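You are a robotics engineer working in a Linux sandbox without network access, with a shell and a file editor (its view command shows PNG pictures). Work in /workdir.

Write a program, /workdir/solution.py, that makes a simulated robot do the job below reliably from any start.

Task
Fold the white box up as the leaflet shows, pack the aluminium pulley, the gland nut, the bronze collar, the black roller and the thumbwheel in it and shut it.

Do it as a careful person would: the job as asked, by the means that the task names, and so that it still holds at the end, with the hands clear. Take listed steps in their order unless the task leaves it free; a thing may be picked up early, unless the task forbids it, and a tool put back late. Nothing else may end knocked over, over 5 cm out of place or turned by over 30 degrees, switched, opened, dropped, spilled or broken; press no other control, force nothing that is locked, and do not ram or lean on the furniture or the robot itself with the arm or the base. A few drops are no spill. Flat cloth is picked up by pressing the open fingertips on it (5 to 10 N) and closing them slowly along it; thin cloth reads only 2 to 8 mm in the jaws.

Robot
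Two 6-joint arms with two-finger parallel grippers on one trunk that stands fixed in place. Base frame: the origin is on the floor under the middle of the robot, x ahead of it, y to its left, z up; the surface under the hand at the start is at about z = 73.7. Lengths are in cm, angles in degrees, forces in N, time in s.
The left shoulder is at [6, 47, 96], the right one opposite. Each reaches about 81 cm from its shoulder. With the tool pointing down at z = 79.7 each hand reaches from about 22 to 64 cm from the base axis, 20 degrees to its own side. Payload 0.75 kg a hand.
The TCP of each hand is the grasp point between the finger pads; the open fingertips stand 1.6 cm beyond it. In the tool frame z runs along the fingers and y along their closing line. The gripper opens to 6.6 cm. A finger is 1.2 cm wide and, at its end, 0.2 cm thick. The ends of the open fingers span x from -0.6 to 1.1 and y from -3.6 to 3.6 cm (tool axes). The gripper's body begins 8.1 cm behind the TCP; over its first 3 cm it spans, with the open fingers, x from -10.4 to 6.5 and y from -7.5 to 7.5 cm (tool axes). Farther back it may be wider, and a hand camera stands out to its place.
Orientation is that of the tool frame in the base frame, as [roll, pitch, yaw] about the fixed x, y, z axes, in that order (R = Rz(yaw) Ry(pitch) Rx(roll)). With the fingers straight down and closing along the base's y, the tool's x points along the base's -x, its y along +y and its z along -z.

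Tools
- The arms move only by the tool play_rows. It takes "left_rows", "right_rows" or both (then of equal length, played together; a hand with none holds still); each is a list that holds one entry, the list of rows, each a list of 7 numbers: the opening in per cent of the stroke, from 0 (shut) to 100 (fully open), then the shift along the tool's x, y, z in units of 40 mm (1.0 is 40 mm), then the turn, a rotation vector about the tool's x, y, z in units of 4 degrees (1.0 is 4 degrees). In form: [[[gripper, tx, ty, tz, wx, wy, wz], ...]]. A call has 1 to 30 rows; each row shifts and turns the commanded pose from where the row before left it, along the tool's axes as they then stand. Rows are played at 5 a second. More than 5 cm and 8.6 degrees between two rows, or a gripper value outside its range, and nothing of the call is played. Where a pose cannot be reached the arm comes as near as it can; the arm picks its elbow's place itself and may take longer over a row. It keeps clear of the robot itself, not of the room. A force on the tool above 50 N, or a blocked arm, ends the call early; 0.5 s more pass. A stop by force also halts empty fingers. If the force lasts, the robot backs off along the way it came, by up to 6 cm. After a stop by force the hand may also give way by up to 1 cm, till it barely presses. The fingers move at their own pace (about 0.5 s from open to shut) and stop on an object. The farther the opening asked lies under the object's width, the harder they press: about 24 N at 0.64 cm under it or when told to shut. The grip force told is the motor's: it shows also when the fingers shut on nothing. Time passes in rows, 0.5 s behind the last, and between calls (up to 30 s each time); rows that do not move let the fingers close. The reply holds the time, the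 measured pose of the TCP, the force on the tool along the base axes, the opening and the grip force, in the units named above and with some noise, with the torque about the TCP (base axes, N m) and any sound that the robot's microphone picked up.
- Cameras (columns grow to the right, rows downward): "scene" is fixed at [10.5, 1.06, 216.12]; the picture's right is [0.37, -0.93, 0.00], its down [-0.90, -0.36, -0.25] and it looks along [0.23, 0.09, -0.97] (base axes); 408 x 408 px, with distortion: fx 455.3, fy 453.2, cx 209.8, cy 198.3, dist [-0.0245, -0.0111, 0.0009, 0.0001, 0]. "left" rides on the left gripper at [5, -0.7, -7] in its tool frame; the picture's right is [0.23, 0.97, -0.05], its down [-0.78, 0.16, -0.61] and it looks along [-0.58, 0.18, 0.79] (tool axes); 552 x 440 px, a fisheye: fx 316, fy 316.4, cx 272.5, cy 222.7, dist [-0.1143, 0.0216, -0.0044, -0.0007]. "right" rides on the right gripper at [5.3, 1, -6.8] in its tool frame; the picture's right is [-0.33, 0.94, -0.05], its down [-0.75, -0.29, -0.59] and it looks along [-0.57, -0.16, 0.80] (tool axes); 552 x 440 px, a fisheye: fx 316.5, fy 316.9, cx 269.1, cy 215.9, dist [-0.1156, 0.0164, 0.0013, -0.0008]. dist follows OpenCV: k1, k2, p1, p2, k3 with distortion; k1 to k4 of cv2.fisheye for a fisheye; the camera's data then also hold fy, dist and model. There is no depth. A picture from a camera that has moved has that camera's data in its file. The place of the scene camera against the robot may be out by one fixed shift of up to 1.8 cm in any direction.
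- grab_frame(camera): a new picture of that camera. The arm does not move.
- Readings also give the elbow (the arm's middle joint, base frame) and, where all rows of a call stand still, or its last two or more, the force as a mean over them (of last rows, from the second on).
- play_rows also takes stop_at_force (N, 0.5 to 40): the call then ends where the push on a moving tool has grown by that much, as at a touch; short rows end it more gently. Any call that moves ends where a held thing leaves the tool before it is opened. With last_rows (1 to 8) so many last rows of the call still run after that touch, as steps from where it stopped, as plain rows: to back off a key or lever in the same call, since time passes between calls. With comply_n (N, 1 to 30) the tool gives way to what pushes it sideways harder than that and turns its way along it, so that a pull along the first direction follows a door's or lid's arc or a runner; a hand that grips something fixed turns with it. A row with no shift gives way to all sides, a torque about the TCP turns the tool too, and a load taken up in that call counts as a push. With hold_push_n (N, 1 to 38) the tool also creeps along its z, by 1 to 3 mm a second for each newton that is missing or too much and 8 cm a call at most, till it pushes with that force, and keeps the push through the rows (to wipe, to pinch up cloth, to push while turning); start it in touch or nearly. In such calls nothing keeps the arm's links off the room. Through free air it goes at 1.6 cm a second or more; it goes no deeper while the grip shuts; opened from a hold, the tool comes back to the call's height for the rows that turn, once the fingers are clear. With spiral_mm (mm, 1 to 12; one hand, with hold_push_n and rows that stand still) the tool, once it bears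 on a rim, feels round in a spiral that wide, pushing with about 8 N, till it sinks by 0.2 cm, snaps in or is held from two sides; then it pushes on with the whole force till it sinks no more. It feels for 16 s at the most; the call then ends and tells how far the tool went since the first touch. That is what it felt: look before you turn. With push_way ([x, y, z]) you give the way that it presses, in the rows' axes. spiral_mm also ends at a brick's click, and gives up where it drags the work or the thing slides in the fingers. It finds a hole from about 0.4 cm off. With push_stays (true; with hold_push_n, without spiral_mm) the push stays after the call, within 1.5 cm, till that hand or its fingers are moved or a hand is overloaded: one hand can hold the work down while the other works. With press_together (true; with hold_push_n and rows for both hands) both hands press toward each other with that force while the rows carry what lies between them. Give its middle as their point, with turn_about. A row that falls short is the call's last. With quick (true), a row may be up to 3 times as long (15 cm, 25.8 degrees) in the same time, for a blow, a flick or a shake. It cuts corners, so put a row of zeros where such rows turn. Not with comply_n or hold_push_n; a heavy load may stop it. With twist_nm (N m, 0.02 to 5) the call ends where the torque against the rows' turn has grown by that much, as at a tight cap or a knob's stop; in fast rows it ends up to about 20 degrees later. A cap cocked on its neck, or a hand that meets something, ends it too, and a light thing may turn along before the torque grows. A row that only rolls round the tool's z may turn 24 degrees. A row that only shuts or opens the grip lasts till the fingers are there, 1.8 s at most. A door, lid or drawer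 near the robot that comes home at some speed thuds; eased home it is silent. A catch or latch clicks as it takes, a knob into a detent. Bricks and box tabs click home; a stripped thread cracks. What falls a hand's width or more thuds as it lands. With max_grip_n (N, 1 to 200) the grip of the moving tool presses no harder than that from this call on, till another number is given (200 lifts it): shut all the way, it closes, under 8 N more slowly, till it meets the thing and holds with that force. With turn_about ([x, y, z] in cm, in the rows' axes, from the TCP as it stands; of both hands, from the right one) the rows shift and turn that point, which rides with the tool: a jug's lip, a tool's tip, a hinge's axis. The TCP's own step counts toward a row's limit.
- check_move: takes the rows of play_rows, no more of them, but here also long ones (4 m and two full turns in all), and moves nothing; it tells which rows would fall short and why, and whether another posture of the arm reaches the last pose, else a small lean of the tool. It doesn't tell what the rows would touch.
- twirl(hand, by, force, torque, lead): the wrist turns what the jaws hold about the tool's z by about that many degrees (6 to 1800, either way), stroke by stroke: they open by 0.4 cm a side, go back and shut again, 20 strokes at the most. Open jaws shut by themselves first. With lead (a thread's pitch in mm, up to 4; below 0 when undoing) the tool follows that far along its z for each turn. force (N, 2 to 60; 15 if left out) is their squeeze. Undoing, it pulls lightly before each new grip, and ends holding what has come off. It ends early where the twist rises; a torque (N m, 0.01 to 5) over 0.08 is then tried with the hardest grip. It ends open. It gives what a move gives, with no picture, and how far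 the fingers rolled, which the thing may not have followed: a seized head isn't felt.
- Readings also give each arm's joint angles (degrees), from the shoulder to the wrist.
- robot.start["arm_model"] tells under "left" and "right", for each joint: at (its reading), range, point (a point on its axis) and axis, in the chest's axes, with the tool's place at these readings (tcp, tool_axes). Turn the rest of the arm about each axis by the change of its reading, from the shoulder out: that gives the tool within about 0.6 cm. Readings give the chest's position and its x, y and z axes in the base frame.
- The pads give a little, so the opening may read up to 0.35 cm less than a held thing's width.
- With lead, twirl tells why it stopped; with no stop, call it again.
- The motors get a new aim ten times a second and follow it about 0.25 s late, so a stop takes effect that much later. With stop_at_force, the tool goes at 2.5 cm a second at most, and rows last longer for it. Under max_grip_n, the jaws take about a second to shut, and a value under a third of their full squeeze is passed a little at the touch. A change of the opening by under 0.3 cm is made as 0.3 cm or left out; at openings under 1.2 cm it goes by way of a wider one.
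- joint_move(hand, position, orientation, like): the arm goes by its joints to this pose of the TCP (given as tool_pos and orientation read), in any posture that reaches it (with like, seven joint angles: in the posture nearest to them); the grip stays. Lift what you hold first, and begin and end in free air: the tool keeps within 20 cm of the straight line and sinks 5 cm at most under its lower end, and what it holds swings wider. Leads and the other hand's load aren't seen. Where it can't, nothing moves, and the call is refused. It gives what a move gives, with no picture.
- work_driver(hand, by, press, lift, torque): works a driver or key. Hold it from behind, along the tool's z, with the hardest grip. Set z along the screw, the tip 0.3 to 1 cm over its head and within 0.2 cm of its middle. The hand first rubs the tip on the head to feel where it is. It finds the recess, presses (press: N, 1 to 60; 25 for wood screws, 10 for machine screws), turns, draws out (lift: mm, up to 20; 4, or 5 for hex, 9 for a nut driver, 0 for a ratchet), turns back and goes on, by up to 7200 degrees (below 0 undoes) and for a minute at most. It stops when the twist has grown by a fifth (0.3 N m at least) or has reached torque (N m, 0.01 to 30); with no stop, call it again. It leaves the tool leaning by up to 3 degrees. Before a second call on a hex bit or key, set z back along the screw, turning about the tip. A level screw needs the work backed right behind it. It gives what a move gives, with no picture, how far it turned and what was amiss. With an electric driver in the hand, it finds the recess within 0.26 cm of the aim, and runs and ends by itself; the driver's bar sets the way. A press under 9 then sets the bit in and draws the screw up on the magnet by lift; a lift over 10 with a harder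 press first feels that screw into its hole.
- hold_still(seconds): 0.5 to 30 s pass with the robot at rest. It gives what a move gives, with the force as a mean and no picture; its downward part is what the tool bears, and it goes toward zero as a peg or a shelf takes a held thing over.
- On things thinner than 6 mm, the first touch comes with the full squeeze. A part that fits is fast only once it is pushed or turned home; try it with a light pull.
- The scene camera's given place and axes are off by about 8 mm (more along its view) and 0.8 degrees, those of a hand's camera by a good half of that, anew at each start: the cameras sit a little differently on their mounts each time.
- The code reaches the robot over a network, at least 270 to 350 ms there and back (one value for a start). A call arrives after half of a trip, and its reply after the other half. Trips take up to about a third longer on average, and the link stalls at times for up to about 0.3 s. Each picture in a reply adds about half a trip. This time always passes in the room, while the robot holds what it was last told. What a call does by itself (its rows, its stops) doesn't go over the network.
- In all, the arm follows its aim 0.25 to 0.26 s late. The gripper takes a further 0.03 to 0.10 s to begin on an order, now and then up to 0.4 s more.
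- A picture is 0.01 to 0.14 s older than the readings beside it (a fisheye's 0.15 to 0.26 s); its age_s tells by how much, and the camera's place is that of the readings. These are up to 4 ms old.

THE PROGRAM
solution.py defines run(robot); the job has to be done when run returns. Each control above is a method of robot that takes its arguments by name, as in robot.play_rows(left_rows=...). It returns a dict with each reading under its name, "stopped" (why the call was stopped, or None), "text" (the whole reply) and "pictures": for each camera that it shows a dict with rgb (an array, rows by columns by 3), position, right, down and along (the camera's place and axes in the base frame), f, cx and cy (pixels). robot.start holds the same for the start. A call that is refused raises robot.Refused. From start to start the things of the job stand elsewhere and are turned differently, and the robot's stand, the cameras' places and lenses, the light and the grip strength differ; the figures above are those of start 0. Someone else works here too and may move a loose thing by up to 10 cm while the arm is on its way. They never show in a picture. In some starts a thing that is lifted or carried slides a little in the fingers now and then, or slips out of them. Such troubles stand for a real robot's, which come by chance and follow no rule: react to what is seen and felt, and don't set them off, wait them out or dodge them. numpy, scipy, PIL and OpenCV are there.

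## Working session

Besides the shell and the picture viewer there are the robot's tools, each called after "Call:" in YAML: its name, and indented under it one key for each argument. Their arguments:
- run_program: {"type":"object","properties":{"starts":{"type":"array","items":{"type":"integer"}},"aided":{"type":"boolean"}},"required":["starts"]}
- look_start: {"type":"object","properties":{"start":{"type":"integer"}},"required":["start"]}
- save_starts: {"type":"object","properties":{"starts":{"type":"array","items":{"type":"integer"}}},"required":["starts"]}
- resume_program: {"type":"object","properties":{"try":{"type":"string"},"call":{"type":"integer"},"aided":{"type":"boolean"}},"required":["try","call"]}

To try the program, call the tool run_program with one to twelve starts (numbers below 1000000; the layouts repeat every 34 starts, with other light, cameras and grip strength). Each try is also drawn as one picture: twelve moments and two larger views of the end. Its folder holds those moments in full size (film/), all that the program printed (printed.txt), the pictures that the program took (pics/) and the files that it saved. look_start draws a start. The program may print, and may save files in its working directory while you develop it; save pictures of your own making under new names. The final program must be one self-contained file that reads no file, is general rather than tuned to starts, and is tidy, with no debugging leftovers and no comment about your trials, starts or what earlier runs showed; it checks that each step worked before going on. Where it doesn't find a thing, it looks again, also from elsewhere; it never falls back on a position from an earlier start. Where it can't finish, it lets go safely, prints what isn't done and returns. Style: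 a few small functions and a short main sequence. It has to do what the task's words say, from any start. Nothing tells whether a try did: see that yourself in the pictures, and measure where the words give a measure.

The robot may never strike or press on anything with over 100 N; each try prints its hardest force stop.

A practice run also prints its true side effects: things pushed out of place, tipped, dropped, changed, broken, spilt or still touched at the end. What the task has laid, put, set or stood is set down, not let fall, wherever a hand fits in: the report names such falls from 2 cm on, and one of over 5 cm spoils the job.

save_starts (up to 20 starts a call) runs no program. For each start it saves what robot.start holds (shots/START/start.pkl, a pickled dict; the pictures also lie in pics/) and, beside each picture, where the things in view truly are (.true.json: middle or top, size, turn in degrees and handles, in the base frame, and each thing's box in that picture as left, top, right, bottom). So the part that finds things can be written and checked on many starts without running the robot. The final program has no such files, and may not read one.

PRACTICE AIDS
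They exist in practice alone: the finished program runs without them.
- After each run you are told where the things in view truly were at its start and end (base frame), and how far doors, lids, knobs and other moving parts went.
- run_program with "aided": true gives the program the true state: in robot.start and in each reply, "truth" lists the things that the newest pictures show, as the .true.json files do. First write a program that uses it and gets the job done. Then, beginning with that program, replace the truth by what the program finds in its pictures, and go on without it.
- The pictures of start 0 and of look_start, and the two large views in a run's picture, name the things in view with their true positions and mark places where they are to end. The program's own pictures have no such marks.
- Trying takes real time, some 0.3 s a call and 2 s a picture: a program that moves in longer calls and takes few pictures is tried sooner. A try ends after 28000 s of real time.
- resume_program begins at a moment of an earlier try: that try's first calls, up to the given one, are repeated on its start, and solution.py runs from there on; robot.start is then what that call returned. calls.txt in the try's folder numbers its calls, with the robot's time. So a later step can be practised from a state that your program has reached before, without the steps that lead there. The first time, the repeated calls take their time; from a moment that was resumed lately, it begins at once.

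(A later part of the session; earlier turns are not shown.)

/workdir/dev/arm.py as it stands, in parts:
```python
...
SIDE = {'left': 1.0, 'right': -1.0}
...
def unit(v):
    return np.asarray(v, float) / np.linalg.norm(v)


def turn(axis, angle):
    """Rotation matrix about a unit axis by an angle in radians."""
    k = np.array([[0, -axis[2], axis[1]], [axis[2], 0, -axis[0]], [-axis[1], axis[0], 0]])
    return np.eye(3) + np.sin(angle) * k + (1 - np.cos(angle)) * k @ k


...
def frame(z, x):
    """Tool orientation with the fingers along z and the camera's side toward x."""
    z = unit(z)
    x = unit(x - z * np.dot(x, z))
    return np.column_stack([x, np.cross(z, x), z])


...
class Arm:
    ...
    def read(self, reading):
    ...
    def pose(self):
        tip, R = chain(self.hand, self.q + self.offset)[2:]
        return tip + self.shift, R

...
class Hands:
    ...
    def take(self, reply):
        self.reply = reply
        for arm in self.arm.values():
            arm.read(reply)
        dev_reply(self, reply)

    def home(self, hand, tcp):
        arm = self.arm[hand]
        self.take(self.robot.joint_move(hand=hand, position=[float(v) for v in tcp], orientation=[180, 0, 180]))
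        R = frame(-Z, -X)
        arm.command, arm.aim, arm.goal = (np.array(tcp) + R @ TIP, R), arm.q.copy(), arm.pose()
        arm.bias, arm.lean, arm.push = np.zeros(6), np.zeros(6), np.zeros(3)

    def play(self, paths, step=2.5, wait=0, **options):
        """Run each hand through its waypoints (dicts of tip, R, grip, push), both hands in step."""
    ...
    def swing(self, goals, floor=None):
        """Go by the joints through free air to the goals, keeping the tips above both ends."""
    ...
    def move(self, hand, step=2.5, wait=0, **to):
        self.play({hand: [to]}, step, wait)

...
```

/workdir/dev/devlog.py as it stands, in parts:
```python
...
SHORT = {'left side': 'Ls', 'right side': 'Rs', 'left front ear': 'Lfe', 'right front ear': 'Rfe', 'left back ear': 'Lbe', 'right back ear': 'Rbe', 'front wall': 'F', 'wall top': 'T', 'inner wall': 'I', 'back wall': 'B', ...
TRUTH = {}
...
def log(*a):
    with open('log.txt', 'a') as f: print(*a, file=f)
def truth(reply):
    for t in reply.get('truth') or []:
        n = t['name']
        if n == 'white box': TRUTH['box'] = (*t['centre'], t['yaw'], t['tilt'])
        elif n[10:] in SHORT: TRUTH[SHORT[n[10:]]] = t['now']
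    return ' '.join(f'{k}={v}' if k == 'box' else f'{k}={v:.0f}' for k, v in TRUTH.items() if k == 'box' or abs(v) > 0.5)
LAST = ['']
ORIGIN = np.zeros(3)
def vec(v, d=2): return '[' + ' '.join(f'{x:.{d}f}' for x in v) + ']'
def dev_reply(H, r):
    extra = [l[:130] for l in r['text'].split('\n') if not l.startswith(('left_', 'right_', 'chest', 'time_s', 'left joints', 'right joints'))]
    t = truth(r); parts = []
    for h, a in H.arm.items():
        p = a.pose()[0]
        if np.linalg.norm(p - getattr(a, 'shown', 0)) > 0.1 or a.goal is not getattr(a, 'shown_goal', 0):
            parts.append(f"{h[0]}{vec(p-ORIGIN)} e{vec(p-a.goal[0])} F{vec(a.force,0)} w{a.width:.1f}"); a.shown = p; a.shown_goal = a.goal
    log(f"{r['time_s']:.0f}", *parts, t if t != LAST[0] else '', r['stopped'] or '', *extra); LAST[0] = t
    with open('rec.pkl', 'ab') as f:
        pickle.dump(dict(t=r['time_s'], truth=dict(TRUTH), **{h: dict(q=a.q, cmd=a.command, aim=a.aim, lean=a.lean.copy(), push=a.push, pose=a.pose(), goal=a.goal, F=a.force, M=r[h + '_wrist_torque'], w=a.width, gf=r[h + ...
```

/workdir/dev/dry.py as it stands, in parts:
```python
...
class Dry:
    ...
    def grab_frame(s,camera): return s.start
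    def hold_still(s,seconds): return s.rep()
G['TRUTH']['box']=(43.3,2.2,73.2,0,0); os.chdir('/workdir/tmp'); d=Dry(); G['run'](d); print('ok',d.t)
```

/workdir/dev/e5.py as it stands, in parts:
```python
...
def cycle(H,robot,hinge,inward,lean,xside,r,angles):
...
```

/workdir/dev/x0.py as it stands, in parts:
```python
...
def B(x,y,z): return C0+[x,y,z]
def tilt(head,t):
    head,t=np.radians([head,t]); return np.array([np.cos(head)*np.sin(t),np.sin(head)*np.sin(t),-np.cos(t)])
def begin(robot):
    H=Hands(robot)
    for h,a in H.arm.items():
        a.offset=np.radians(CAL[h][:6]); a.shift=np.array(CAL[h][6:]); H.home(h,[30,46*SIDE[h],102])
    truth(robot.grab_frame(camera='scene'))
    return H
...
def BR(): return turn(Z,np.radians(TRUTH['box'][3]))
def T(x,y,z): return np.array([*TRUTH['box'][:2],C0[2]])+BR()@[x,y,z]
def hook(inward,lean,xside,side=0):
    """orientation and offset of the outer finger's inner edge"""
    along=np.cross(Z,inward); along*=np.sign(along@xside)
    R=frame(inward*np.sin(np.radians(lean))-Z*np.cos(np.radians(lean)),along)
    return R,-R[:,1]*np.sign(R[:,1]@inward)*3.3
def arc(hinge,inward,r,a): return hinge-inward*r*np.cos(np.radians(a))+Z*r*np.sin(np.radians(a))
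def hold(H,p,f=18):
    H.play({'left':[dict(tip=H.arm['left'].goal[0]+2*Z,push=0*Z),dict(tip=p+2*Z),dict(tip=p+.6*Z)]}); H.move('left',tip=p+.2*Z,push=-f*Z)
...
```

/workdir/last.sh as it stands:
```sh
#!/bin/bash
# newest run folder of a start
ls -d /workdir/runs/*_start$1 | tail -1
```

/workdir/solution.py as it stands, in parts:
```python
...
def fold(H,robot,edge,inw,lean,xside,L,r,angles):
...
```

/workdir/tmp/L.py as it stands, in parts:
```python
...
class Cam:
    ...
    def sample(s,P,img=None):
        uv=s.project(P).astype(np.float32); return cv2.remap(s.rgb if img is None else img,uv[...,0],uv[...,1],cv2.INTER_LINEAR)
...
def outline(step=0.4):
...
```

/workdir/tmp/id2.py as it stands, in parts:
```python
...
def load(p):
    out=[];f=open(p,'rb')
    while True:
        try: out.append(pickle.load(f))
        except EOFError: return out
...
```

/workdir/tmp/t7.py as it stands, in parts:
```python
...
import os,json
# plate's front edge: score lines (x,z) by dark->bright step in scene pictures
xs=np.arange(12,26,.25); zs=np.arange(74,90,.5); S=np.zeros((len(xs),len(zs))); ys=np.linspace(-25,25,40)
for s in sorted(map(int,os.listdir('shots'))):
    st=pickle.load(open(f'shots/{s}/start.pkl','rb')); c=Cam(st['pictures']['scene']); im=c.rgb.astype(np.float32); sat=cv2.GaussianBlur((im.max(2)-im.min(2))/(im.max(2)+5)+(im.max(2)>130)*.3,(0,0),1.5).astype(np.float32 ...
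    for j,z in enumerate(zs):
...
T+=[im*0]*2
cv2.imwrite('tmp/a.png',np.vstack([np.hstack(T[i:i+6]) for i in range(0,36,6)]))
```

```bash
cd /workdir && cat > dev/e6.py <<'EOF'
def flift(H,robot,edge,inw,L,lean,xside,F,angles):
    h='right'; inward=BR()@inw; R,f=hook(inward,lean,xside); e=T(*edge,0); z0=(-.15+.19*np.sin(np.radians(lean)))*Z
    log('lift',lean,F,angles)
    H.play({h:[dict(tip=e-inward*.8+2*Z-f,R=R,grip=100,push=0*Z),dict(tip=e-inward*.8+.4*Z-f),dict(tip=e-inward*.7+z0-f,push=-2.5*Z),dict(tip=e+z0-f,push=-2*Z+inward*F)]},step=.5)
    a0=0
    for a in angles:
        hinge=T(*edge,0)+inward*L
        H.play({h:[dict(tip=arc(hinge,inward,L,t)-f,push=-F*arc(0,inward,1,t)) for t in np.linspace(a0,a,4)[1:]]}); a0=a
    H.play({h:[dict(push=0*Z),dict(tip=arc(hinge,inward,L+1,a)-f)]},step=.3); H.take(robot.hold_still(seconds=5))
    H.play({h:[dict(tip=arc(hinge,inward,L+1.2,t)-f) for t in np.linspace(a,20,4)]})
def run(robot):
    H=begin(robot); h='right'; lean=25
    R,f=hook(Y,lean,-X)
    H.swing({'left':dict(tip=B(-8,6,4),R=frame(tilt(-90,40),tilt(90,90)),grip=60),'right':dict(tip=B(-12,-15,4)-f,R=R)})
    robot.grab_frame(camera='right')
    hold(H,T(-12.3,6,0),22)
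    for angles in ((10,20,30),(15,30,45),(20,40,60),(20,40,60,80)):
        flift(H,robot,(-12.3,-13.7),Y,5.87,lean,-X,8,angles)
        if TRUTH['Lfe']>4: break
    e=T(-12.3,-13.7,0); inward=BR()@Y
    if TRUTH['Lfe']>4:
        H.play({h:[dict(tip=e-inward-f,R=R),dict(tip=e+inward*1.5-f)]},step=.5)
        cycle(H,robot,e+inward*5.87,inward,lean,-X,4.3,(60,90,120,140))
    H.move(h,tip=H.arm[h].goal[0]-5*Y); H.move(h,tip=H.arm[h].goal[0]+3*Z); H.take(robot.hold_still(seconds=30))
EOF
sed -i "s/G\['TRUTH'\]\['box'\]=(43.3,2.2,73.2,0,0);/G['TRUTH'].update({k:10 for k in G['SHORT'].values()},box=(43.3,2.2,73.2,0,0));/" dev/dry.py
cat dev/arm.py dev/devlog.py dev/x0.py dev/e5.py dev/e6.py > solution.py && python dev/dry.py
```

```text
ok 20
```

Call:
run_program:
  starts: [10]
  aided: true

```text
start 10: the program ran to its end; ended at 168 s after 45 calls; force stops 0; side effects: sample box is still touched; sample box left side is still touched; picture: runs/013_start10/film.png
truly, at the start (base frame, cm): white box middle [43.3, 2.2, 73.2], turned 0.0 degrees; aluminium pulley middle [31.8, 33.6, 74.0], turned -11.0 degrees; white box inside top [43.3, 2.4, 73.4], turned 0.0 degrees; gland nut middle [35.7, -20.8, 74.0], turned 179.0 degrees; bronze collar middle [32.6, 43.3, 74.1], turned -45.0 degrees; black roller middle [51.7, -25.6, 74.0], turned 5.0 degrees; thumbwheel middle [51.8, -33.1, 73.9], turned -58.0 degrees; white box left front ear middle [30.5, -8.5, 73.2], turned to -0.0 degrees (shut 90.0, open 0.0); white box wall top middle [43.2, -11.4, 73.2], turned to -0.0 degrees (shut 90.0, open 0.0); white box inner wall middle [43.2, -14.2, 73.2], turned to -0.0 degrees (shut 90.0, open 0.0); white box front wall middle [43.2, -8.5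, 73.2], turned to -0.0 degrees (shut 90.0, open 0.0); white box left side middle [30.6, 2.3, 73.2], turned to 0.0 degrees (shut 90.0, open 0.0); white box left back ear middle [30.7, 13.0, 73.2], turned to 0.0 degrees (shut 90.0, open 0.0); white box left lid wing middle [31.8, 23.5, 73.2], turned to 0.0 degrees (shut 90.0, open 0.0); white box back wall middle [43.4, 12.9, 73.2], turned to -0.0 degrees (shut 90.0, open 0.0); white box lid middle [43.4, 23.1, 73.2], turned to 0.0 degrees (shut 90.0, open 0.0)
truly, at the end (base frame, cm): white box middle [43.4, 2.2, 73.2], turned -1.0 degrees; aluminium pulley middle [31.8, 33.6, 74.0], turned -11.0 degrees; white box inside top [43.4, 2.4, 73.4], turned -1.0 degrees; gland nut middle [35.7, -20.8, 74.0], turned 179.0 degrees; bronze collar middle [32.6, 43.3, 74.1], turned -45.0 degrees; black roller middle [51.7, -25.6, 74.0], turned 5.0 degrees; thumbwheel middle [51.8, -33.1, 73.9], turned -58.0 degrees; white box left back ear middle [30.9, 13.0, 73.2], turned to 0.1 degrees (shut 90.0, open 0.0); white box left side middle [30.7, 2.3, 73.2], turned to -0.0 degrees (shut 90.0, open 0.0); white box left front ear middle [30.6, -6.2, 76.1], turned to 75.8 degrees (shut 90.0, open 0.0); white box back wall middle [43.6, 12.9, 73.2], turned to 0.0 degrees (shut 90.0, open 0.0); white box left lid wing middle [32.0, 23.6, 73.2], turned to 0.0 degrees (shut 90.0, open 0.0); white box wall top middle [43.3, -11.4, 73.2], turned to -0.0 degrees (shut 90.0, open 0.0); white box front wall middle [43.3, -8.5, 73.2], turned to -0.0 degrees (shut 90.0, open 0.0); white box inner wall middle [43.2, -14.3, 73.2], turned to -0.0 degrees (shut 90.0, open 0.0); white box lid middle [43.7, 23.1, 73.2], turned to -0.0 degrees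 (shut 90.0, open 0.0)
truly, parts that move: white box left front ear turns from 90 (shut) to 0 (open) degrees: -0 at the start, -0 to 141.8 on the way, 75.8 at the end; white box wall top turns from 90 (shut) to 0 (open) degrees: -0 at the start, -0 to -0 on the way, -0 at the end; white box inner wall turns from 90 (shut) to 0 (open) degrees: -0 at the start, -0 to -0 on the way, -0 at the end; white box front wall turns from 90 (shut) to 0 (open) degrees: -0 at the start, -0 to -0 on the way, -0 at the end; white box left side turns from 90 (shut) to 0 (open) degrees: 0 at the start, 0 to 0 on the way, -0 at the end; white box left back ear turns from 90 (shut) to 0 (open) degrees: 0 at the start, 0 to 0.1 on the way, 0.1 at the end; white box left lid wing turns from 90 (shut) to 0 (open) degrees: 0 at the start, 0 to 0 on the way, 0 at the end; white box back wall turns from 90 (shut) to 0 (open) degrees: -0 at the start, -0 to -0 on the way, 0 at the end
```

```bash
cd /workdir && tail -n +4 $(./last.sh 10)/log.txt
```

```text
11 l[-12.11 5.70 0.82] e[0.19 -0.30 0.22] F[-2 4 6] w4.0  
13 l[-12.02 5.68 0.48] e[0.28 -0.32 0.28] F[1 1 19] w4.0 box=(43.4, 2.0, 73.2, -1.0, 0) 
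lift 25 8 (10, 20, 30)
17 r[-12.64 -10.85 1.27] e[-0.25 -0.16 -0.06] F[-5 -15 8] w6.6 box=(43.4, 2.1, 73.2, -1.0, 0) 
18 l[-11.97 5.81 0.46] e[0.33 -0.19 0.26] F[-4 4 22] w4.0 r[-12.56 -10.70 2.04] e[-0.18 -0.19 -0.37] F[-1 -9 -6] w6.6 box=(43.4, 2.2, 73.2, 0.0, 0) Lfe=8 
20 r[-12.67 -9.67 3.56] e[-0.52 0.69 0.16] F[-1 -2 -5] w6.6 box=(43.4, 2.2, 73.2, -1.0, 0) 
21 r[-12.93 -9.06 4.30] e[-0.56 0.64 -0.03] F[0 -2 -7] w6.6  
23 r[-12.35 -10.61 4.78] e[0.04 -0.03 -0.05] F[5 6 -6] w6.6  
29  
31 r[-12.33 -11.17 3.81] e[0.07 0.09 0.00] F[1 3 4] w6.6  
lift 25 8 (15, 30, 45)
33 r[-12.54 -10.68 1.25] e[-0.16 -0.18 -0.07] F[-8 -17 10] w6.6  
35 r[-12.55 -10.52 2.68] e[-0.17 -0.23 -0.24] F[-1 -9 -6] w6.6 box=(43.4, 2.2, 73.2, -1.0, 0) Lfe=14 
36 r[-12.52 -10.00 4.13] e[-0.15 -0.29 -0.20] F[-2 -9 -3] w6.6 box=(43.4, 2.2, 73.2, -1.0, 0) Lfe=28 
38 r[-12.54 -8.97 5.48] e[-0.18 -0.19 -0.06] F[-3 -10 -0] w6.6 box=(43.4, 2.2, 73.2, -1.0, 0) Lfe=45 
40 r[-12.32 -9.42 6.21] e[0.05 0.06 -0.04] F[6 9 -5] w6.6 box=(43.4, 2.2, 73.2, -1.0, 0) Lfe=19 
46  
47 r[-12.28 -11.24 3.91] e[0.12 0.02 0.10] F[1 2 3] w6.6  
50 r[-12.34 -9.09 1.41] e[0.07 -0.10 0.01] F[-5 -9 3] w6.6 box=(43.4, 2.2, 73.2, -1.0, 0) Lfe=23 
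fold 60
54 r[-12.33 -6.85 5.02] e[-0.01 -0.08 -0.09] F[-4 -8 0] w6.6 box=(43.4, 2.2, 73.2, -1.0, 0) Lfe=63 
57 r[-12.32 -8.88 1.44] e[0.04 0.05 0.05] F[1 2 3] w6.6 box=(43.4, 2.2, 73.2, -1.0, 0) Lfe=31 
61  
71  
fold 90
75 r[-12.30 -4.68 5.65] e[-0.02 -0.06 -0.04] F[-7 -11 2] w6.6 box=(43.4, 2.2, 73.2, -1.0, 0) Lfe=93 
78 r[-12.39 -8.85 1.47] e[-0.03 0.07 0.07] F[1 2 3] w6.6 box=(43.4, 2.2, 73.2, -1.0, 0) Lfe=48 
82  
92  
fold 120
96 r[-12.22 -2.52 5.13] e[0.03 -0.04 0.01] F[-6 -11 3] w6.6 box=(43.4, 2.2, 73.2, -1.0, 0) Lfe=122 
99 r[-12.34 -8.31 3.66] e[0.01 0.04 0.11] F[0 2 4] w6.6 box=(43.4, 2.2, 73.2, -1.0, 0) Lfe=65 
103  
114  
fold 140
117 r[-12.19 -1.31 4.26] e[0.03 0.02 0.11] F[-5 -10 3] w6.6 box=(43.4, 2.2, 73.2, -1.0, 0) Lfe=142 
120 r[-12.37 -7.33 4.77] e[-0.04 0.06 0.09] F[6 10 -5] w6.6 box=(43.4, 2.2, 73.2, -1.0, 0) Lfe=76 
124  
135  
136 r[-12.22 -12.40 4.73] e[0.11 -0.02 0.04] F[6 8 -5] w6.6  
137 r[-12.35 -12.44 7.71] e[-0.02 -0.05 0.02] F[-0 -1 -6] w6.6  
168  
```

```bash
cd /workdir
cat tmp/survey.py; python - <<'EOF'
import json,glob
for s in range(34):
    T={}
    for f in glob.glob(f'shots/{s}/pics/*.true.json'):
        for t in json.load(open(f))['things']: T[t['name']]=t
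    b=T.get('white box'); 
    print(s,b and (b['centre'],b['yaw']),[(n.split()[-1][:3],round(t['centre'][0]),round(t['centre'][1])) for n,t in T.items() if 'white' not in n])
EOF
```

```text
import json,glob,os,cv2,numpy as np
S=sorted(int(d) for d in os.listdir('shots'))
names=set()
for s in S:
    T={}
    for c in ['scene','left','right']:
        for t in json.load(open(f'shots/{s}/pics/000_{c}.true.json'))['things']: T[t['name']]=t
    names|=set(T)
    b=T['white box']
    cam=json.load(open(f'shots/{s}/pics/000_scene.json'))
    print(s,b['centre'],b['size'],b['yaw'],T['white box inside']['size'],'cam',cam['position'],cam['f'],cv2.imread(f'shots/{s}/pics/000_scene.png').shape)
    print('     ',[(n[:8],T[n]['centre'][:2],T[n]['size']) for n in T if not n.startswith('white box')])
print(names)
for k in range(0,len(S),12):
    ims=[cv2.resize(cv2.imread(f'shots/{s}/pics/000_scene.png'),(408,408)) for s in S[k:k+12]]
    for im,s in zip(ims,S[k:k+12]): cv2.putText(im,str(s),(5,20),0,0.7,(0,255,255),2)
    while len(ims)<12: ims.append(ims[0]*0)
    cv2.imwrite(f'tmp/m{k//12}.png',np.vstack([np.hstack(ims[i:i+4]) for i in (0,4,8)]))
0 ([41.6, 4.1, 73.8], 7.0) [('pul', 50, -24), ('nut', 44, -33), ('col', 40, 51), ('rol', 60, -29), ('thu', 26, 41)]
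1 ([33.2, -3.9, 74.5], -13.0) [('pul', 40, -34), ('nut', 49, -28), ('col', 56, 11), ('rol', 58, 31), ('thu', 54, -36)]
2 ([43.5, -9.0, 73.6], 3.0) [('pul', 35, 35), ('nut', 47, -34), ('col', 60, 27), ('rol', 39, -38), ('thu', 32, -27)]
3 ([43.1, -11.1, 74.4], -12.0) [('pul', 46, -42), ('nut', 39, -46), ('col', 66, -36), ('rol', 36, 22), ('thu', 53, 25)]
4 ([46.2, -4.8, 73.2], 2.0) [('pul', 40, -34), ('nut', 45, 39), ('col', 56, -26), ('rol', 28, 41), ('thu', 66, -30)]
5 ([44.8, 9.7, 73.8], 41.0) [('pul', 44, -32), ('nut', 61, 39), ('col', 35, -22), ('rol', 54, 31), ('thu', 62, -19)]
6 ([45.9, -7.3, 75.0], -12.0) [('pul', 50, 30), ('nut', 67, 30), ('col', 52, -32), ('rol', 44, -30), ('thu', 35, -27)]
7 ([46.7, -8.4, 75.0], 19.0) [('pul', 40, -40), ('nut', 63, -30), ('col', 52, 31), ('rol', 40, -30), ('thu', 50, 37)]
8 ([42.7, 7.3, 74.7], -13.0) [('pul', 47, 46), ('nut', 45, -24), ('col', 60, 39), ('rol', 31, -30), ('thu', 35, -18)]
9 ([40.4, -12.7, 73.2], 38.0) [('pul', 34, -41), ('nut', 27, -31), ('col', 47, 27), ('rol', 56, -38), ('thu', 58, 27)]
10 ([43.3, 2.2, 73.2], 0.0) [('pul', 32, 34), ('nut', 36, -21), ('col', 33, 43), ('rol', 52, -26), ('thu', 52, -33)]
11 ([44.0, 2.5, 73.7], 0.0) [('pul', 48, 42), ('nut', 54, 38), ('col', 41, -36), ('rol', 67, -24), ('thu', 29, -25)]
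12 ([43.9, 9.1, 73.3], 173.0) [('pul', 36, -40), ('nut', 42, -44), ('col', 37, 38), ('rol', 28, -32), ('thu', 58, 35)]
13 ([44.9, -10.0, 73.6], 39.0) [('pul', 38, -31), ('nut', 52, 29), ('col', 46, 37), ('rol', 72, -26), ('thu', 66, -39)]
14 ([44.0, -3.3, 75.0], 174.0) [('pul', 37, -41), ('nut', 64, -32), ('col', 46, 27), ('rol', 55, 40), ('thu', 72, -41)]
15 ([40.0, -10.8, 73.6], 0.0) [('pul', 49, -41), ('nut', 29, -46), ('col', 50, 34), ('rol', 63, 39), ('thu', 38, -37)]
16 ([43.2, -6.0, 73.7], 29.0) [('pul', 40, -35), ('nut', 31, -31), ('col', 53, -30), ('rol', 65, 9), ('thu', 40, 35)]
17 ([36.5, -3.3, 73.3], -16.0) [('pul', 61, 26), ('nut', 35, -28), ('col', 47, -24), ('rol', 27, 34), ('thu', 30, -28)]
18 ([45.5, -8.2, 73.6], 14.0) [('pul', 49, 45), ('nut', 52, -41), ('col', 54, 23), ('rol', 43, -38), ('thu', 53, -28)]
19 ([46.4, -6.6, 73.9], 15.0) [('pul', 32, -25), ('nut', 38, -39), ('col', 56, 37), ('rol', 46, 40), ('thu', 43, -31)]
20 ([40.8, -1.2, 73.4], 6.0) [('pul', 61, -16), ('nut', 63, 35), ('col', 39, 43), ('rol', 42, -28), ('thu', 30, -26)]
21 ([48.3, -3.2, 74.0], 3.0) [('pul', 47, -43), ('nut', 58, 41), ('col', 66, 24), ('rol', 40, -36), ('thu', 58, -43)]
22 ([46.7, -14.0, 73.8], 24.0) [('pul', 51, -40), ('nut', 66, -40), ('col', 34, -34), ('rol', 49, 20), ('thu', 46, 32)]
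23 ([38.5, -10.9, 73.3], 44.0) [('pul', 53, -47), ('nut', 23, 32), ('col', 46, -36), ('rol', 57, -35), ('thu', 43, 22)]
24 ([47.5, -4.1, 74.3], 9.0) [('pul', 63, -35), ('nut', 53, 31), ('col', 50, -34), ('rol', 40, -26), ('thu', 66, 35)]
25 ([44.1, -1.0, 73.2], 3.0) [('pul', 32, -22), ('nut', 56, -36), ('col', 59, 30), ('rol', 57, -29), ('thu', 42, 38)]
26 ([42.8, 2.3, 74.6], -8.0) [('pul', 48, 51), ('nut', 56, -18), ('col', 39, -24), ('rol', 28, -15), ('thu', 67, 27)]
27 ([37.9, -6.2, 73.5], 164.0) [('pul', 42, -40), ('nut', 32, 18), ('col', 30, -45), ('rol', 44, -47), ('thu', 59, -8)]
28 ([37.4, 3.2, 73.5], 35.0) [('pul', 31, 39), ('nut', 40, 38), ('col', 27, -19), ('rol', 34, -30), ('thu', 57, -29)]
29 ([32.9, -18.2, 73.9], -11.0) [('pul', 36, 23), ('nut', 54, 20), ('col', 32, -50), ('rol', 28, -43), ('thu', 48, -39)]
30 ([35.9, -4.0, 73.4], 1.0) [('pul', 29, -35), ('nut', 50, 39), ('col', 57, -38), ('rol', 40, 32), ('thu', 50, -32), ('lea', 64, 8)]
31 ([45.8, -13.9, 74.4], -155.0) [('pul', 62, -46), ('nut', 36, 16), ('col', 34, -41), ('rol', 44, 14), ('thu', 38, -47)]
32 ([44.4, 8.6, 74.2], 16.0) [('pul', 42, -21), ('nut', 60, 32), ('col', 28, -11), ('rol', 41, 48), ('thu', 56, -11)]
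33 ([36.2, -4.0, 73.9], -14.0) [('pul', 41, 38), ('nut', 24, 44), ('col', 31, -27), ('rol', 55, -21), ('thu', 46, -27)]
```

```bash
cd /workdir && cat > tmp/top.py <<'EOF'
import json,glob,pickle
for f in('arm','cam','flat'): exec(open(f'dev/{f}.py').read())
ims=[];S=2.2
gx,gy=np.meshgrid(np.arange(88,10,-1/S),np.arange(58,-58,-1/S),indexing='ij')
px=lambda p:np.c_[(58-p[:,1])*S,(88-p[:,0])*S].astype(np.int32)
O=np.array([p for p in HALF if p]);O=np.r_[O,(O*[-1,1])[::-1]]
for s in range(34):
    T={}
    for f in glob.glob(f'shots/{s}/pics/*.true.json'):
        for t in json.load(open(f))['things']: T[t['name']]=t
    b=T['white box']; st=pickle.load(open(f'shots/{s}/start.pkl','rb')); c=Cam(st['pictures']['scene'])
    im=c.sample(np.dstack([gx,gy,gx*0+b['centre'][2]]))[...,::-1].copy()
    m=1 if abs(b['yaw'])<90 else -1
    cv2.polylines(im,[px(O*[1,m]+[40,-4*m])],True,(255,0,0),1)
    for n,t in T.items():
        if 'white' not in n: cv2.circle(im,tuple(px(np.array([t['centre']]))[0].tolist()),5,(0,0,255),1)
    cv2.putText(im,str(s),(3,14),0,.5,(0,255,255),1); ims.append(im)
ims+=[ims[0]*0]*2
cv2.imwrite('tmp/a.png',np.vstack([np.hstack(ims[i:i+6]) for i in range(0,36,6)]))
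EOF
python tmp/top.py; grep -ho '{"name": "[a-z ]*leaf[^}]*}' shots/*/pics/*.true.json | head
```

```text
{"name": "leaflet", "centre": [63.9, 8.0, 86.5], "size": [42.0, 19.3, 26.5], "yaw": -72.0, "tilt": 0, "foot_top_z": [73.2, 99.7], "box": [25, 187, 432, 462]}
{"name": "leaflet", "centre": [63.9, 8.0, 86.5], "size": [42.0, 19.3, 26.5], "yaw": -72.0, "tilt": 0, "foot_top_z": [73.2, 99.7], "box": [322, 80, 578, 429]}
{"name": "leaflet", "centre": [63.9, 8.0, 86.5], "size": [42.0, 19.3, 26.5], "yaw": -72.0, "tilt": 0, "foot_top_z": [73.2, 99.7], "box": [89, 84, 228, 220]}
```

View /workdir/tmp/a.png

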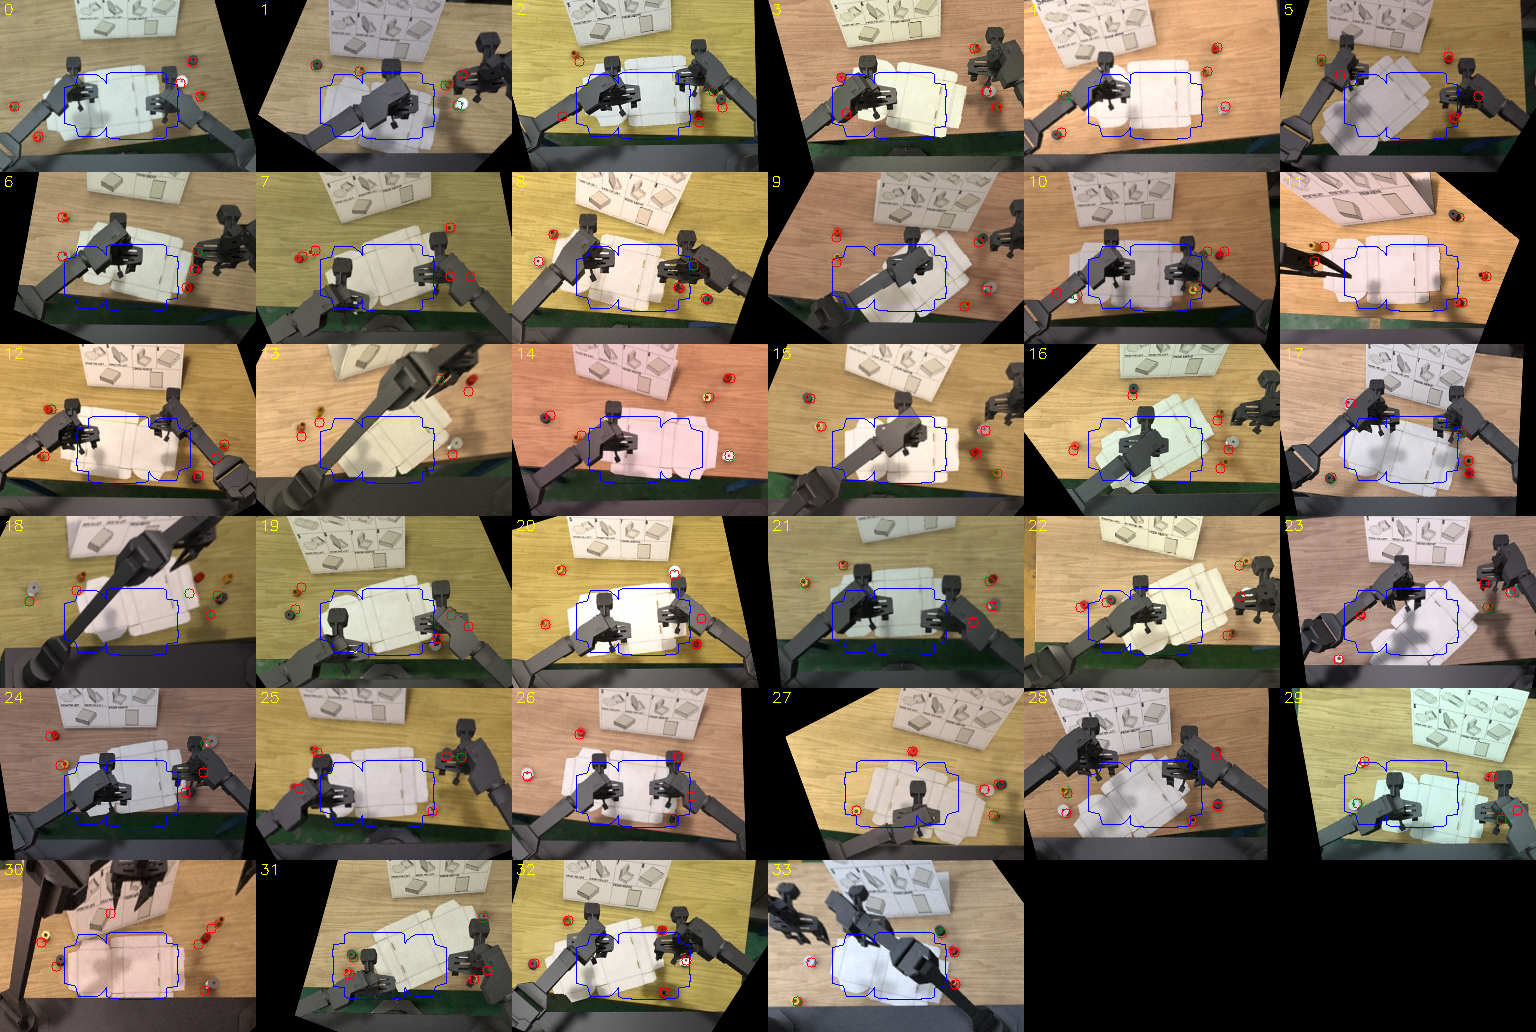

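```bash
cd /workdir && cat > dev/box.py <<'EOF'


def mirrored(half):
    return half + [(-x, y) for x, y in half[::-1]]


# The blank in cm from the middle of its floor, x away from the robot and y toward the lid.
# Each panel: its parent, a point on its crease, the way from the crease outward, its outline.
PANELS = {
    'floor': (None, None, None, mirrored([(10.15, -8.15), (10.15, 8.15)])),
    'front wall': ('floor', (0, -8.15), -Y, mirrored([(10.3, -13.25), (10.3, -8.15)])),
    'wall top': ('front wall', (0, -13.25), -Y, mirrored([(10.0, -13.93), (10.0, -13.25)])),
    'inner wall': ('wall top', (0, -13.93), -Y, mirrored(
        [(4.0, -18.85), (4.1, -19.1), (7.3, -19.1), (7.4, -18.85), (9.7, -18.85), (9.95, -13.93)])),
    'back wall': ('floor', (0, 8.15), Y, mirrored([(10.15, 8.15), (10.15, 13.26)])),
    'lid': ('back wall', (0, 13.26), Y, mirrored([(9.8, 13.26), (9.8, 28.58)])),
    'flap': ('lid', (0, 28.58), Y, mirrored([(9.2, 28.58), (8.2, 32.8)])),
}
for name, s in (('near', -1), ('far', 1)):
    PANELS[name + ' side'] = ('floor', (10.15 * s, 0), s * X, [
        (s * x, y) for x, y in [(10.15, -7.83), (15.27, -7.83), (15.27, 7.83), (10.15, 7.83)]])
    PANELS[name + ' front ear'] = (name + ' side', (12.7 * s, -7.83), -Y, [
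        (s * x, y) for x, y in [(10.4, -13.7), (14.1, -13.7), (15.1, -11.9), (15.1, -7.83), (10.4, -7.83)]])
    PANELS[name + ' back ear'] = (name + ' side', (12.7 * s, 7.83), Y, [
        (s * x, y) for x, y in [(10.4, 7.83), (15.1, 7.83), (15.1, 11.8), (14.1, 13.55), (10.4, 13.55)]])
    PANELS[name + ' wing'] = ('lid', (9.7 * s, 22.3), s * X, [
        (s * x, y) for x, y in [(9.7, 13.7), (11.5, 14.6), (13, 16.2), (14.1, 18.3), (14.1, 26.3), (9.7, 27.8)]])
HALF_CARD = 0.15


class Box:
    """Where the blank lies and how far each of its creases is folded, in degrees."""

    def __init__(self, middle, yaw):
        self.middle, self.yaw = np.array(middle, float), yaw
        self.way = 1.0 if np.cos(yaw) > 0 else -1.0
        self.lid_hand, self.front_hand = list(SIDE)[::int(self.way)]
        self.fold = {name: 0.0 for name in PANELS}

    def axes(self):
        return turn(Z, self.yaw) * [self.way, 1, 1]

    def at(self, point):
        return self.middle + np.asarray(point) @ self.axes().T

    def folded(self, name, flat, **fold):
        """Points of a panel, given as they lie in the flat blank, in the floor's axes."""
        parent, crease, out, _ = PANELS[name]
        if parent is None:
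            return np.asarray(flat, float)
        crease, angle = np.array([*crease, 0]), np.radians(fold.get(name, self.fold[name]))
        return self.folded(parent, crease + (flat - crease) @ turn((out[1], -out[0], 0), angle).T, **fold)
EOF
cat > dev/x0.py <<'EOF'

CALS={10:({'left':[-0.25, -0.22, 0.14, -1.1, -0.39, -0.03, -0.62, -0.57, -0.16],'right':[0.33, -0.2, 0.23, -0.55, -0.6, -2.32, 0.03, -0.13, -0.11]},[43.3,2.2,73.22]),
 0:({'left':[-0.21,-0.28,0.19,0.93,-0.6,0.91,-0.22,-0.05,-0.1],'right':[0.2,-0.17,0.25,-2.02,-0.99,0.01,-0.75,0.31,-0.27]},[41.6,4.1,73.8]),
 2:({'left':[-0.63,-0.28,0.5,2.66,-2.73,4.0,-0.61,0.29,0.16],'right':[-0.99,-0.37,0.29,2.04,0.4,-1.78,0,-0.01,-0.1]},[43.5,-9.0,73.6])}
NAME={'near side':'Ls','far side':'Rs','near front ear':'Lfe','far front ear':'Rfe','near back ear':'Lbe','far back ear':'Rbe','front wall':'F','wall top':'T','inner wall':'I','back wall':'B','lid':'Lid','near wing':'Lw','far wing':'Rw','flap':'Fl'}
def begin(robot):
    H=Hands(robot)
    for h in SIDE: H.home(h,[30,46*SIDE[h],102])
    truth(robot.grab_frame(camera='scene'))
    cal,c=min(CALS.values(),key=lambda v:np.linalg.norm(np.array(v[1][:2])-TRUTH['box'][:2]))
    for h,a in H.arm.items(): a.offset=np.radians(cal[h][:6]); a.shift=np.array(cal[h][6:]); a.goal=a.pose()
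    box=Box(c,0.0); DEV['box']=box; see(H,box,False)
    return H,box
def see(H,box,grab=True):
    if grab: log('  seen',truth(H.robot.grab_frame(camera='scene')))
    box.middle[:2]=TRUTH['box'][:2]; box.yaw=np.radians(TRUTH['box'][3])
    for k,v in NAME.items(): box.fold[k]=TRUTH.get(v,0)
EOF
python - <<'EOF'
s=open('dev/devlog.py').read()
a=s.index('def truth'); b=s.index('LAST =')
s=s[:a]+'''DEV = {}
PIV = {'Ls': (-10.15, 0), 'Rs': (10.15, 0), 'F': (0, -8.15), 'B': (0, 8.15)}
def truth(reply):
    P, yaws, b = [], [], None
    for t in reply.get('truth') or []:
        n = t['name']
        if n == 'white box': b = t; P.append((0, 0, *t['centre'][:2])); yaws.append(t['yaw'])
        elif n[10:] in SHORT:
            k = SHORT[n[10:]]; TRUTH[k] = t['now']
            if k in PIV: P.append((*PIV[k], *t['pivot'][:2]))
            if k == 'Lid' and abs(TRUTH.get('B', 0)) < 2: P.append((0, 13.26, *t['pivot'][:2]))
            if k == 'Fl' and abs(TRUTH.get('B', 0)) + abs(TRUTH.get('Lid', 0)) < 2: P.append((0, 28.58, *t['pivot'][:2]))
        elif 'white' not in n: DEV[n] = t
    if b:
        P = np.array(P); u = (P[:, 0] + 1j * P[:, 1]) * np.exp(1j * np.radians(b['yaw'])); v = P[:, 2] + 1j * P[:, 3]
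        d = np.angle(np.sum(np.conj(u - u.mean()) * (v - v.mean())) + 33); c = v.mean() - u.mean() * np.exp(1j * d)
        TRUTH['box'] = (round(float(c.real), 1), round(float(c.imag), 1), b['centre'][2], round(float(b['yaw'] + np.degrees(d)), 1), b['tilt'])
    return ' '.join(f'{k}={v}' if k == 'box' else f'{k}={v:.0f}' for k, v in TRUTH.items() if k == 'box' or abs(v) > 0.5)
'''+s[b:]
s=s.replace("vec(p-ORIGIN)","vec((p-DEV['box'].middle)@DEV['box'].axes() if 'box' in DEV else p,1)").replace("t if t != LAST[0] else ''","' '.join(w for w in t.replace(', ', ',').split() if w not in LAST[0].replace(', ', ',').split())")
s=s.replace("if k == 'box' or abs(v) > 0.5)",")")
open('dev/devlog.py','w').write(s)
s=open('dev/x0.py').read()
s=s.replace("if grab: log('  seen',truth(H.robot.grab_frame(camera='scene')))","if grab: log('  seen',*[w for w in truth(H.robot.grab_frame(camera='scene')).split() if not w.endswith(('=0','=-0'))])")
open('dev/x0.py','w').write(s)
EOF
cat > dev/e7.py <<'EOF'
def sind(a): return np.sin(np.radians(a))
def cosd(a): return np.cos(np.radians(a))
def place(box,point,z,x,grip=100,finger=0*X,push=0*X):
    """Waypoint that puts the low corner of one finger's pad at a point; all in the box's axes."""
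    A=box.axes(); R=frame(A@z,A@x)
    corner=-0.49*np.clip(R[2,0]*5,-1,1)*R[:,0]+np.sign(np.round(R[:,1]@A@finger,6))*0.033*grip*R[:,1]
    return dict(tip=box.at(point)-corner,R=R,grip=grip,push=A@push)
def hold_pose(box,hand,p,z,f=0):
    s=-1 if hand==box.lid_hand else 1; d=unit([0.5,s,0])
    return place(box,[*p,z],d*sind(38)-Z*cosd(38),-d,grip=50,push=-f*Z)
def hold(H,box,hand,p,f=22):
    H.swing({hand:hold_pose(box,hand,p,8)})
    H.play({hand:[hold_pose(box,hand,p,.6),hold_pose(box,hand,p,.15,f)]})
def release(H,hand,up=8):
    H.play({hand:[dict(push=0*Z),dict(tip=H.arm[hand].goal[0]+up*Z)]})
def drag(H,box,hand,p,to,yaw):
    hold(H,box,hand,p,8); box.middle[:2]=to; box.yaw=yaw
    H.play({hand:[hold_pose(box,hand,p,.15,8)]},step=1); release(H,hand); see(H,box)
def edge_pose(box,hand,name,slide,r,a,lean,tilt,push=0*Z,up=0):
    _,crease,out,_=PANELS[name]; along=Y*(-1 if hand==box.lid_hand else 1) if out[0] else X
    p=np.array([*crease,0])+slide*np.abs(along)+r*(out*cosd(a)+Z*sind(a))+up*Z
    return place(box,p,cosd(tilt)*(-out*sind(lean)-Z*cosd(lean))+along*sind(tilt),-along,finger=out,push=push)
def lift_edge(H,box,hand,name,slide,L,F,lean,tilt,top=40):
    log('lift',name,F,lean,tilt); out=PANELS[name][2]; W=lambda r,a,**k:edge_pose(box,hand,name,slide,r,a,lean,tilt,**k)
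    H.play({hand:[W(L+.8,0,up=3),W(L+.8,0,up=.3),W(L+.7,0,up=-.15,push=-3*Z),W(L+.3,0,up=-.15,push=-3*Z-2*out),W(L,0,up=-.15,push=-2.5*Z-(F+2)*out)]},wait=1)
    H.play({hand:[W(L,a,up=-.12,push=-F*(out*cosd(a)+Z*sind(a))+min(a/20,1.5)*Z) for a in np.linspace(0,top,9)]})
    H.play({hand:[W(L,top),W(L+1,top),W(L+1,20)]}); see(H,box)
def fold_over(H,box,hand,name,slide,r,lean,tilt,stops):
    W=lambda r,a,**k:edge_pose(box,hand,name,slide,r,a,lean,tilt,**k); a0=5
    H.play({hand:[W(r+2,3),W(r+.6,5)]})
    for a1 in stops:
        log('fold',name,a1)
        H.play({hand:[W(r+.6*max(0,1-a/60),a) for a in np.linspace(a0,a1,max(2,int((a1-a0)/10)))]}); a0=a1
    H.play({hand:[W(r,a) for a in np.linspace(a0,70,8)]}); release(H,hand,4); see(H,box)
def run(robot):
    H,box=begin(robot); L,F=box.lid_hand,box.front_hand
    drag(H,box,L,(0,5),(38.5,box.middle[1]),0)
    for name,s,lean in (('far side',1,6),('near side',-1,6)):
        hold(H,box,L,(-5*s,-2))
        H.swing({F:edge_pose(box,F,name,-5,6,0,lean,36,up=8)})
        for f in (5,8,12,3):
            lift_edge(H,box,F,name,-5,5.12,f,lean,36); truth(robot.grab_frame(camera=F)); see(H,box,False)
            if box.fold[name]>8: break
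        else: release(H,F); H.home(F,[30,-46,102]); release(H,L); continue
        fold_over(H,box,F,name,-5,4.1,lean,36,(45,90,130,155))
        H.home(F,[30,-46,102]); release(H,L)
    H.home(L,[30,46,102]); see(H,box)
EOF
cat > mk.sh <<'EOF'
#!/bin/bash
cd /workdir; cat dev/arm.py dev/box.py dev/devlog.py dev/x0.py "$@" > solution.py && rm -f tmp/log.txt tmp/rec.pkl && python dev/dry.py
EOF
chmod +x mk.sh; sed -i 's/box=(43.3,2.2,73.2,0,0)/box=(38.5,2.2,73.2,0,0)/' dev/dry.py; ./mk.sh dev/e7.py
```

```text
jump 5 left [ 59.  35. 103.  48.   5. -54.] [ 59.  38. 102.  93.   4. -99.]
jump 17 left [  59.   39.  102.  102.    4. -109.] [ 59.  35. 104.  61.   4. -67.]
ok 32
```

```bash
cd /workdir && sed -i 's/d=unit(\[0.5,s,0\])/d=unit([0.1,s,0])/' dev/e7.py && ./mk.sh dev/e7.py
```

```text
ok 32
```

Call:
run_program:
  starts: [10]
  aided: true

```text
start 10: the program ran to its end; ended at 113 s after 62 calls; force stops 0; side effects: none; picture: runs/014_start10/film.png
truly, at the start (base frame, cm): white box middle [43.3, 2.2, 73.2], turned 0.0 degrees; aluminium pulley middle [31.8, 33.6, 74.0], turned -11.0 degrees; white box inside top [43.3, 2.4, 73.4], turned 0.0 degrees; gland nut middle [35.7, -20.8, 74.0], turned 179.0 degrees; bronze collar middle [32.6, 43.3, 74.1], turned -45.0 degrees; black roller middle [51.7, -25.6, 74.0], turned 5.0 degrees; thumbwheel middle [51.8, -33.1, 73.9], turned -58.0 degrees; white box left front ear middle [30.5, -8.5, 73.2], turned to -0.0 degrees (shut 90.0, open 0.0); white box wall top middle [43.2, -11.4, 73.2], turned to -0.0 degrees (shut 90.0, open 0.0); white box inner wall middle [43.2, -14.2, 73.2], turned to -0.0 degrees (shut 90.0, open 0.0); white box front wall middle [43.2, -8.5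, 73.2], turned to -0.0 degrees (shut 90.0, open 0.0); white box left side middle [30.6, 2.3, 73.2], turned to 0.0 degrees (shut 90.0, open 0.0); white box left back ear middle [30.7, 13.0, 73.2], turned to 0.0 degrees (shut 90.0, open 0.0); white box left lid wing middle [31.8, 23.5, 73.2], turned to 0.0 degrees (shut 90.0, open 0.0); white box back wall middle [43.4, 12.9, 73.2], turned to -0.0 degrees (shut 90.0, open 0.0); white box lid middle [43.4, 23.1, 73.2], turned to 0.0 degrees (shut 90.0, open 0.0)
truly, at the end (base frame, cm): white box middle [38.3, 1.2, 73.2], turned -10.0 degrees; aluminium pulley middle [31.6, 33.9, 74.0], turned -8.0 degrees; white box inside top [38.4, 1.3, 73.4], turned -10.0 degrees; gland nut middle [35.7, -20.8, 74.0], turned 179.0 degrees; bronze collar middle [32.6, 43.3, 74.1], turned -45.0 degrees; black roller middle [51.7, -25.6, 74.0], turned 5.0 degrees; thumbwheel middle [51.8, -33.1, 73.9], turned -58.0 degrees; white box lid flap middle [43.4, 31.4, 73.2], turned to 0.0 degrees (shut 90.0, open 0.0); white box left lid wing middle [30.4, 24.1, 73.2], turned to 0.0 degrees (shut 90.0, open 0.0); white box lid middle [41.8, 21.8, 73.2], turned to 0.0 degrees (shut 90.0, open 0.0); white box inner wall middle [35.6, -15.1, 73.2], turned to -0.0 degrees (shut 90.0, open 0.0); white box left back ear middle [27.6, 13.8, 73.2], turned to 0.0 degrees (shut 90.0, open 0.0); white box wall top middle [36.1, -12.3, 73.2], turned to -0.0 degrees (shut 90.0, open 0.0); white box right lid wing middle [53.4, 20.2, 73.2], turned to 0.0 degrees (shut 90.0, open 0.0)
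truly, parts that move: white box left front ear turns from 90 (shut) to 0 (open) degrees: -0 at the start, -0 to -0 on the way, 0 at the end; white box wall top turns from 90 (shut) to 0 (open) degrees: -0 at the start, -0 to -0 on the way, -0 at the end; white box inner wall turns from 90 (shut) to 0 (open) degrees: -0 at the start, -0 to -0 on the way, -0 at the end; white box front wall turns from 90 (shut) to 0 (open) degrees: -0 at the start, -0 to -0 on the way, 0 at the end; white box left side turns from 90 (shut) to 0 (open) degrees: 0 at the start, 0 to 0 on the way, 0 at the end; white box left back ear turns from 90 (shut) to 0 (open) degrees: 0 at the start, 0 to 0 on the way, 0 at the end; white box left lid wing turns from 90 (shut) to 0 (open) degrees: 0 at the start, 0 to 0 on the way, 0 at the end; white box back wall turns from 90 (shut) to 0 (open) degrees: -0 at the start, -0 to -0 on the way, -0 at the end
```

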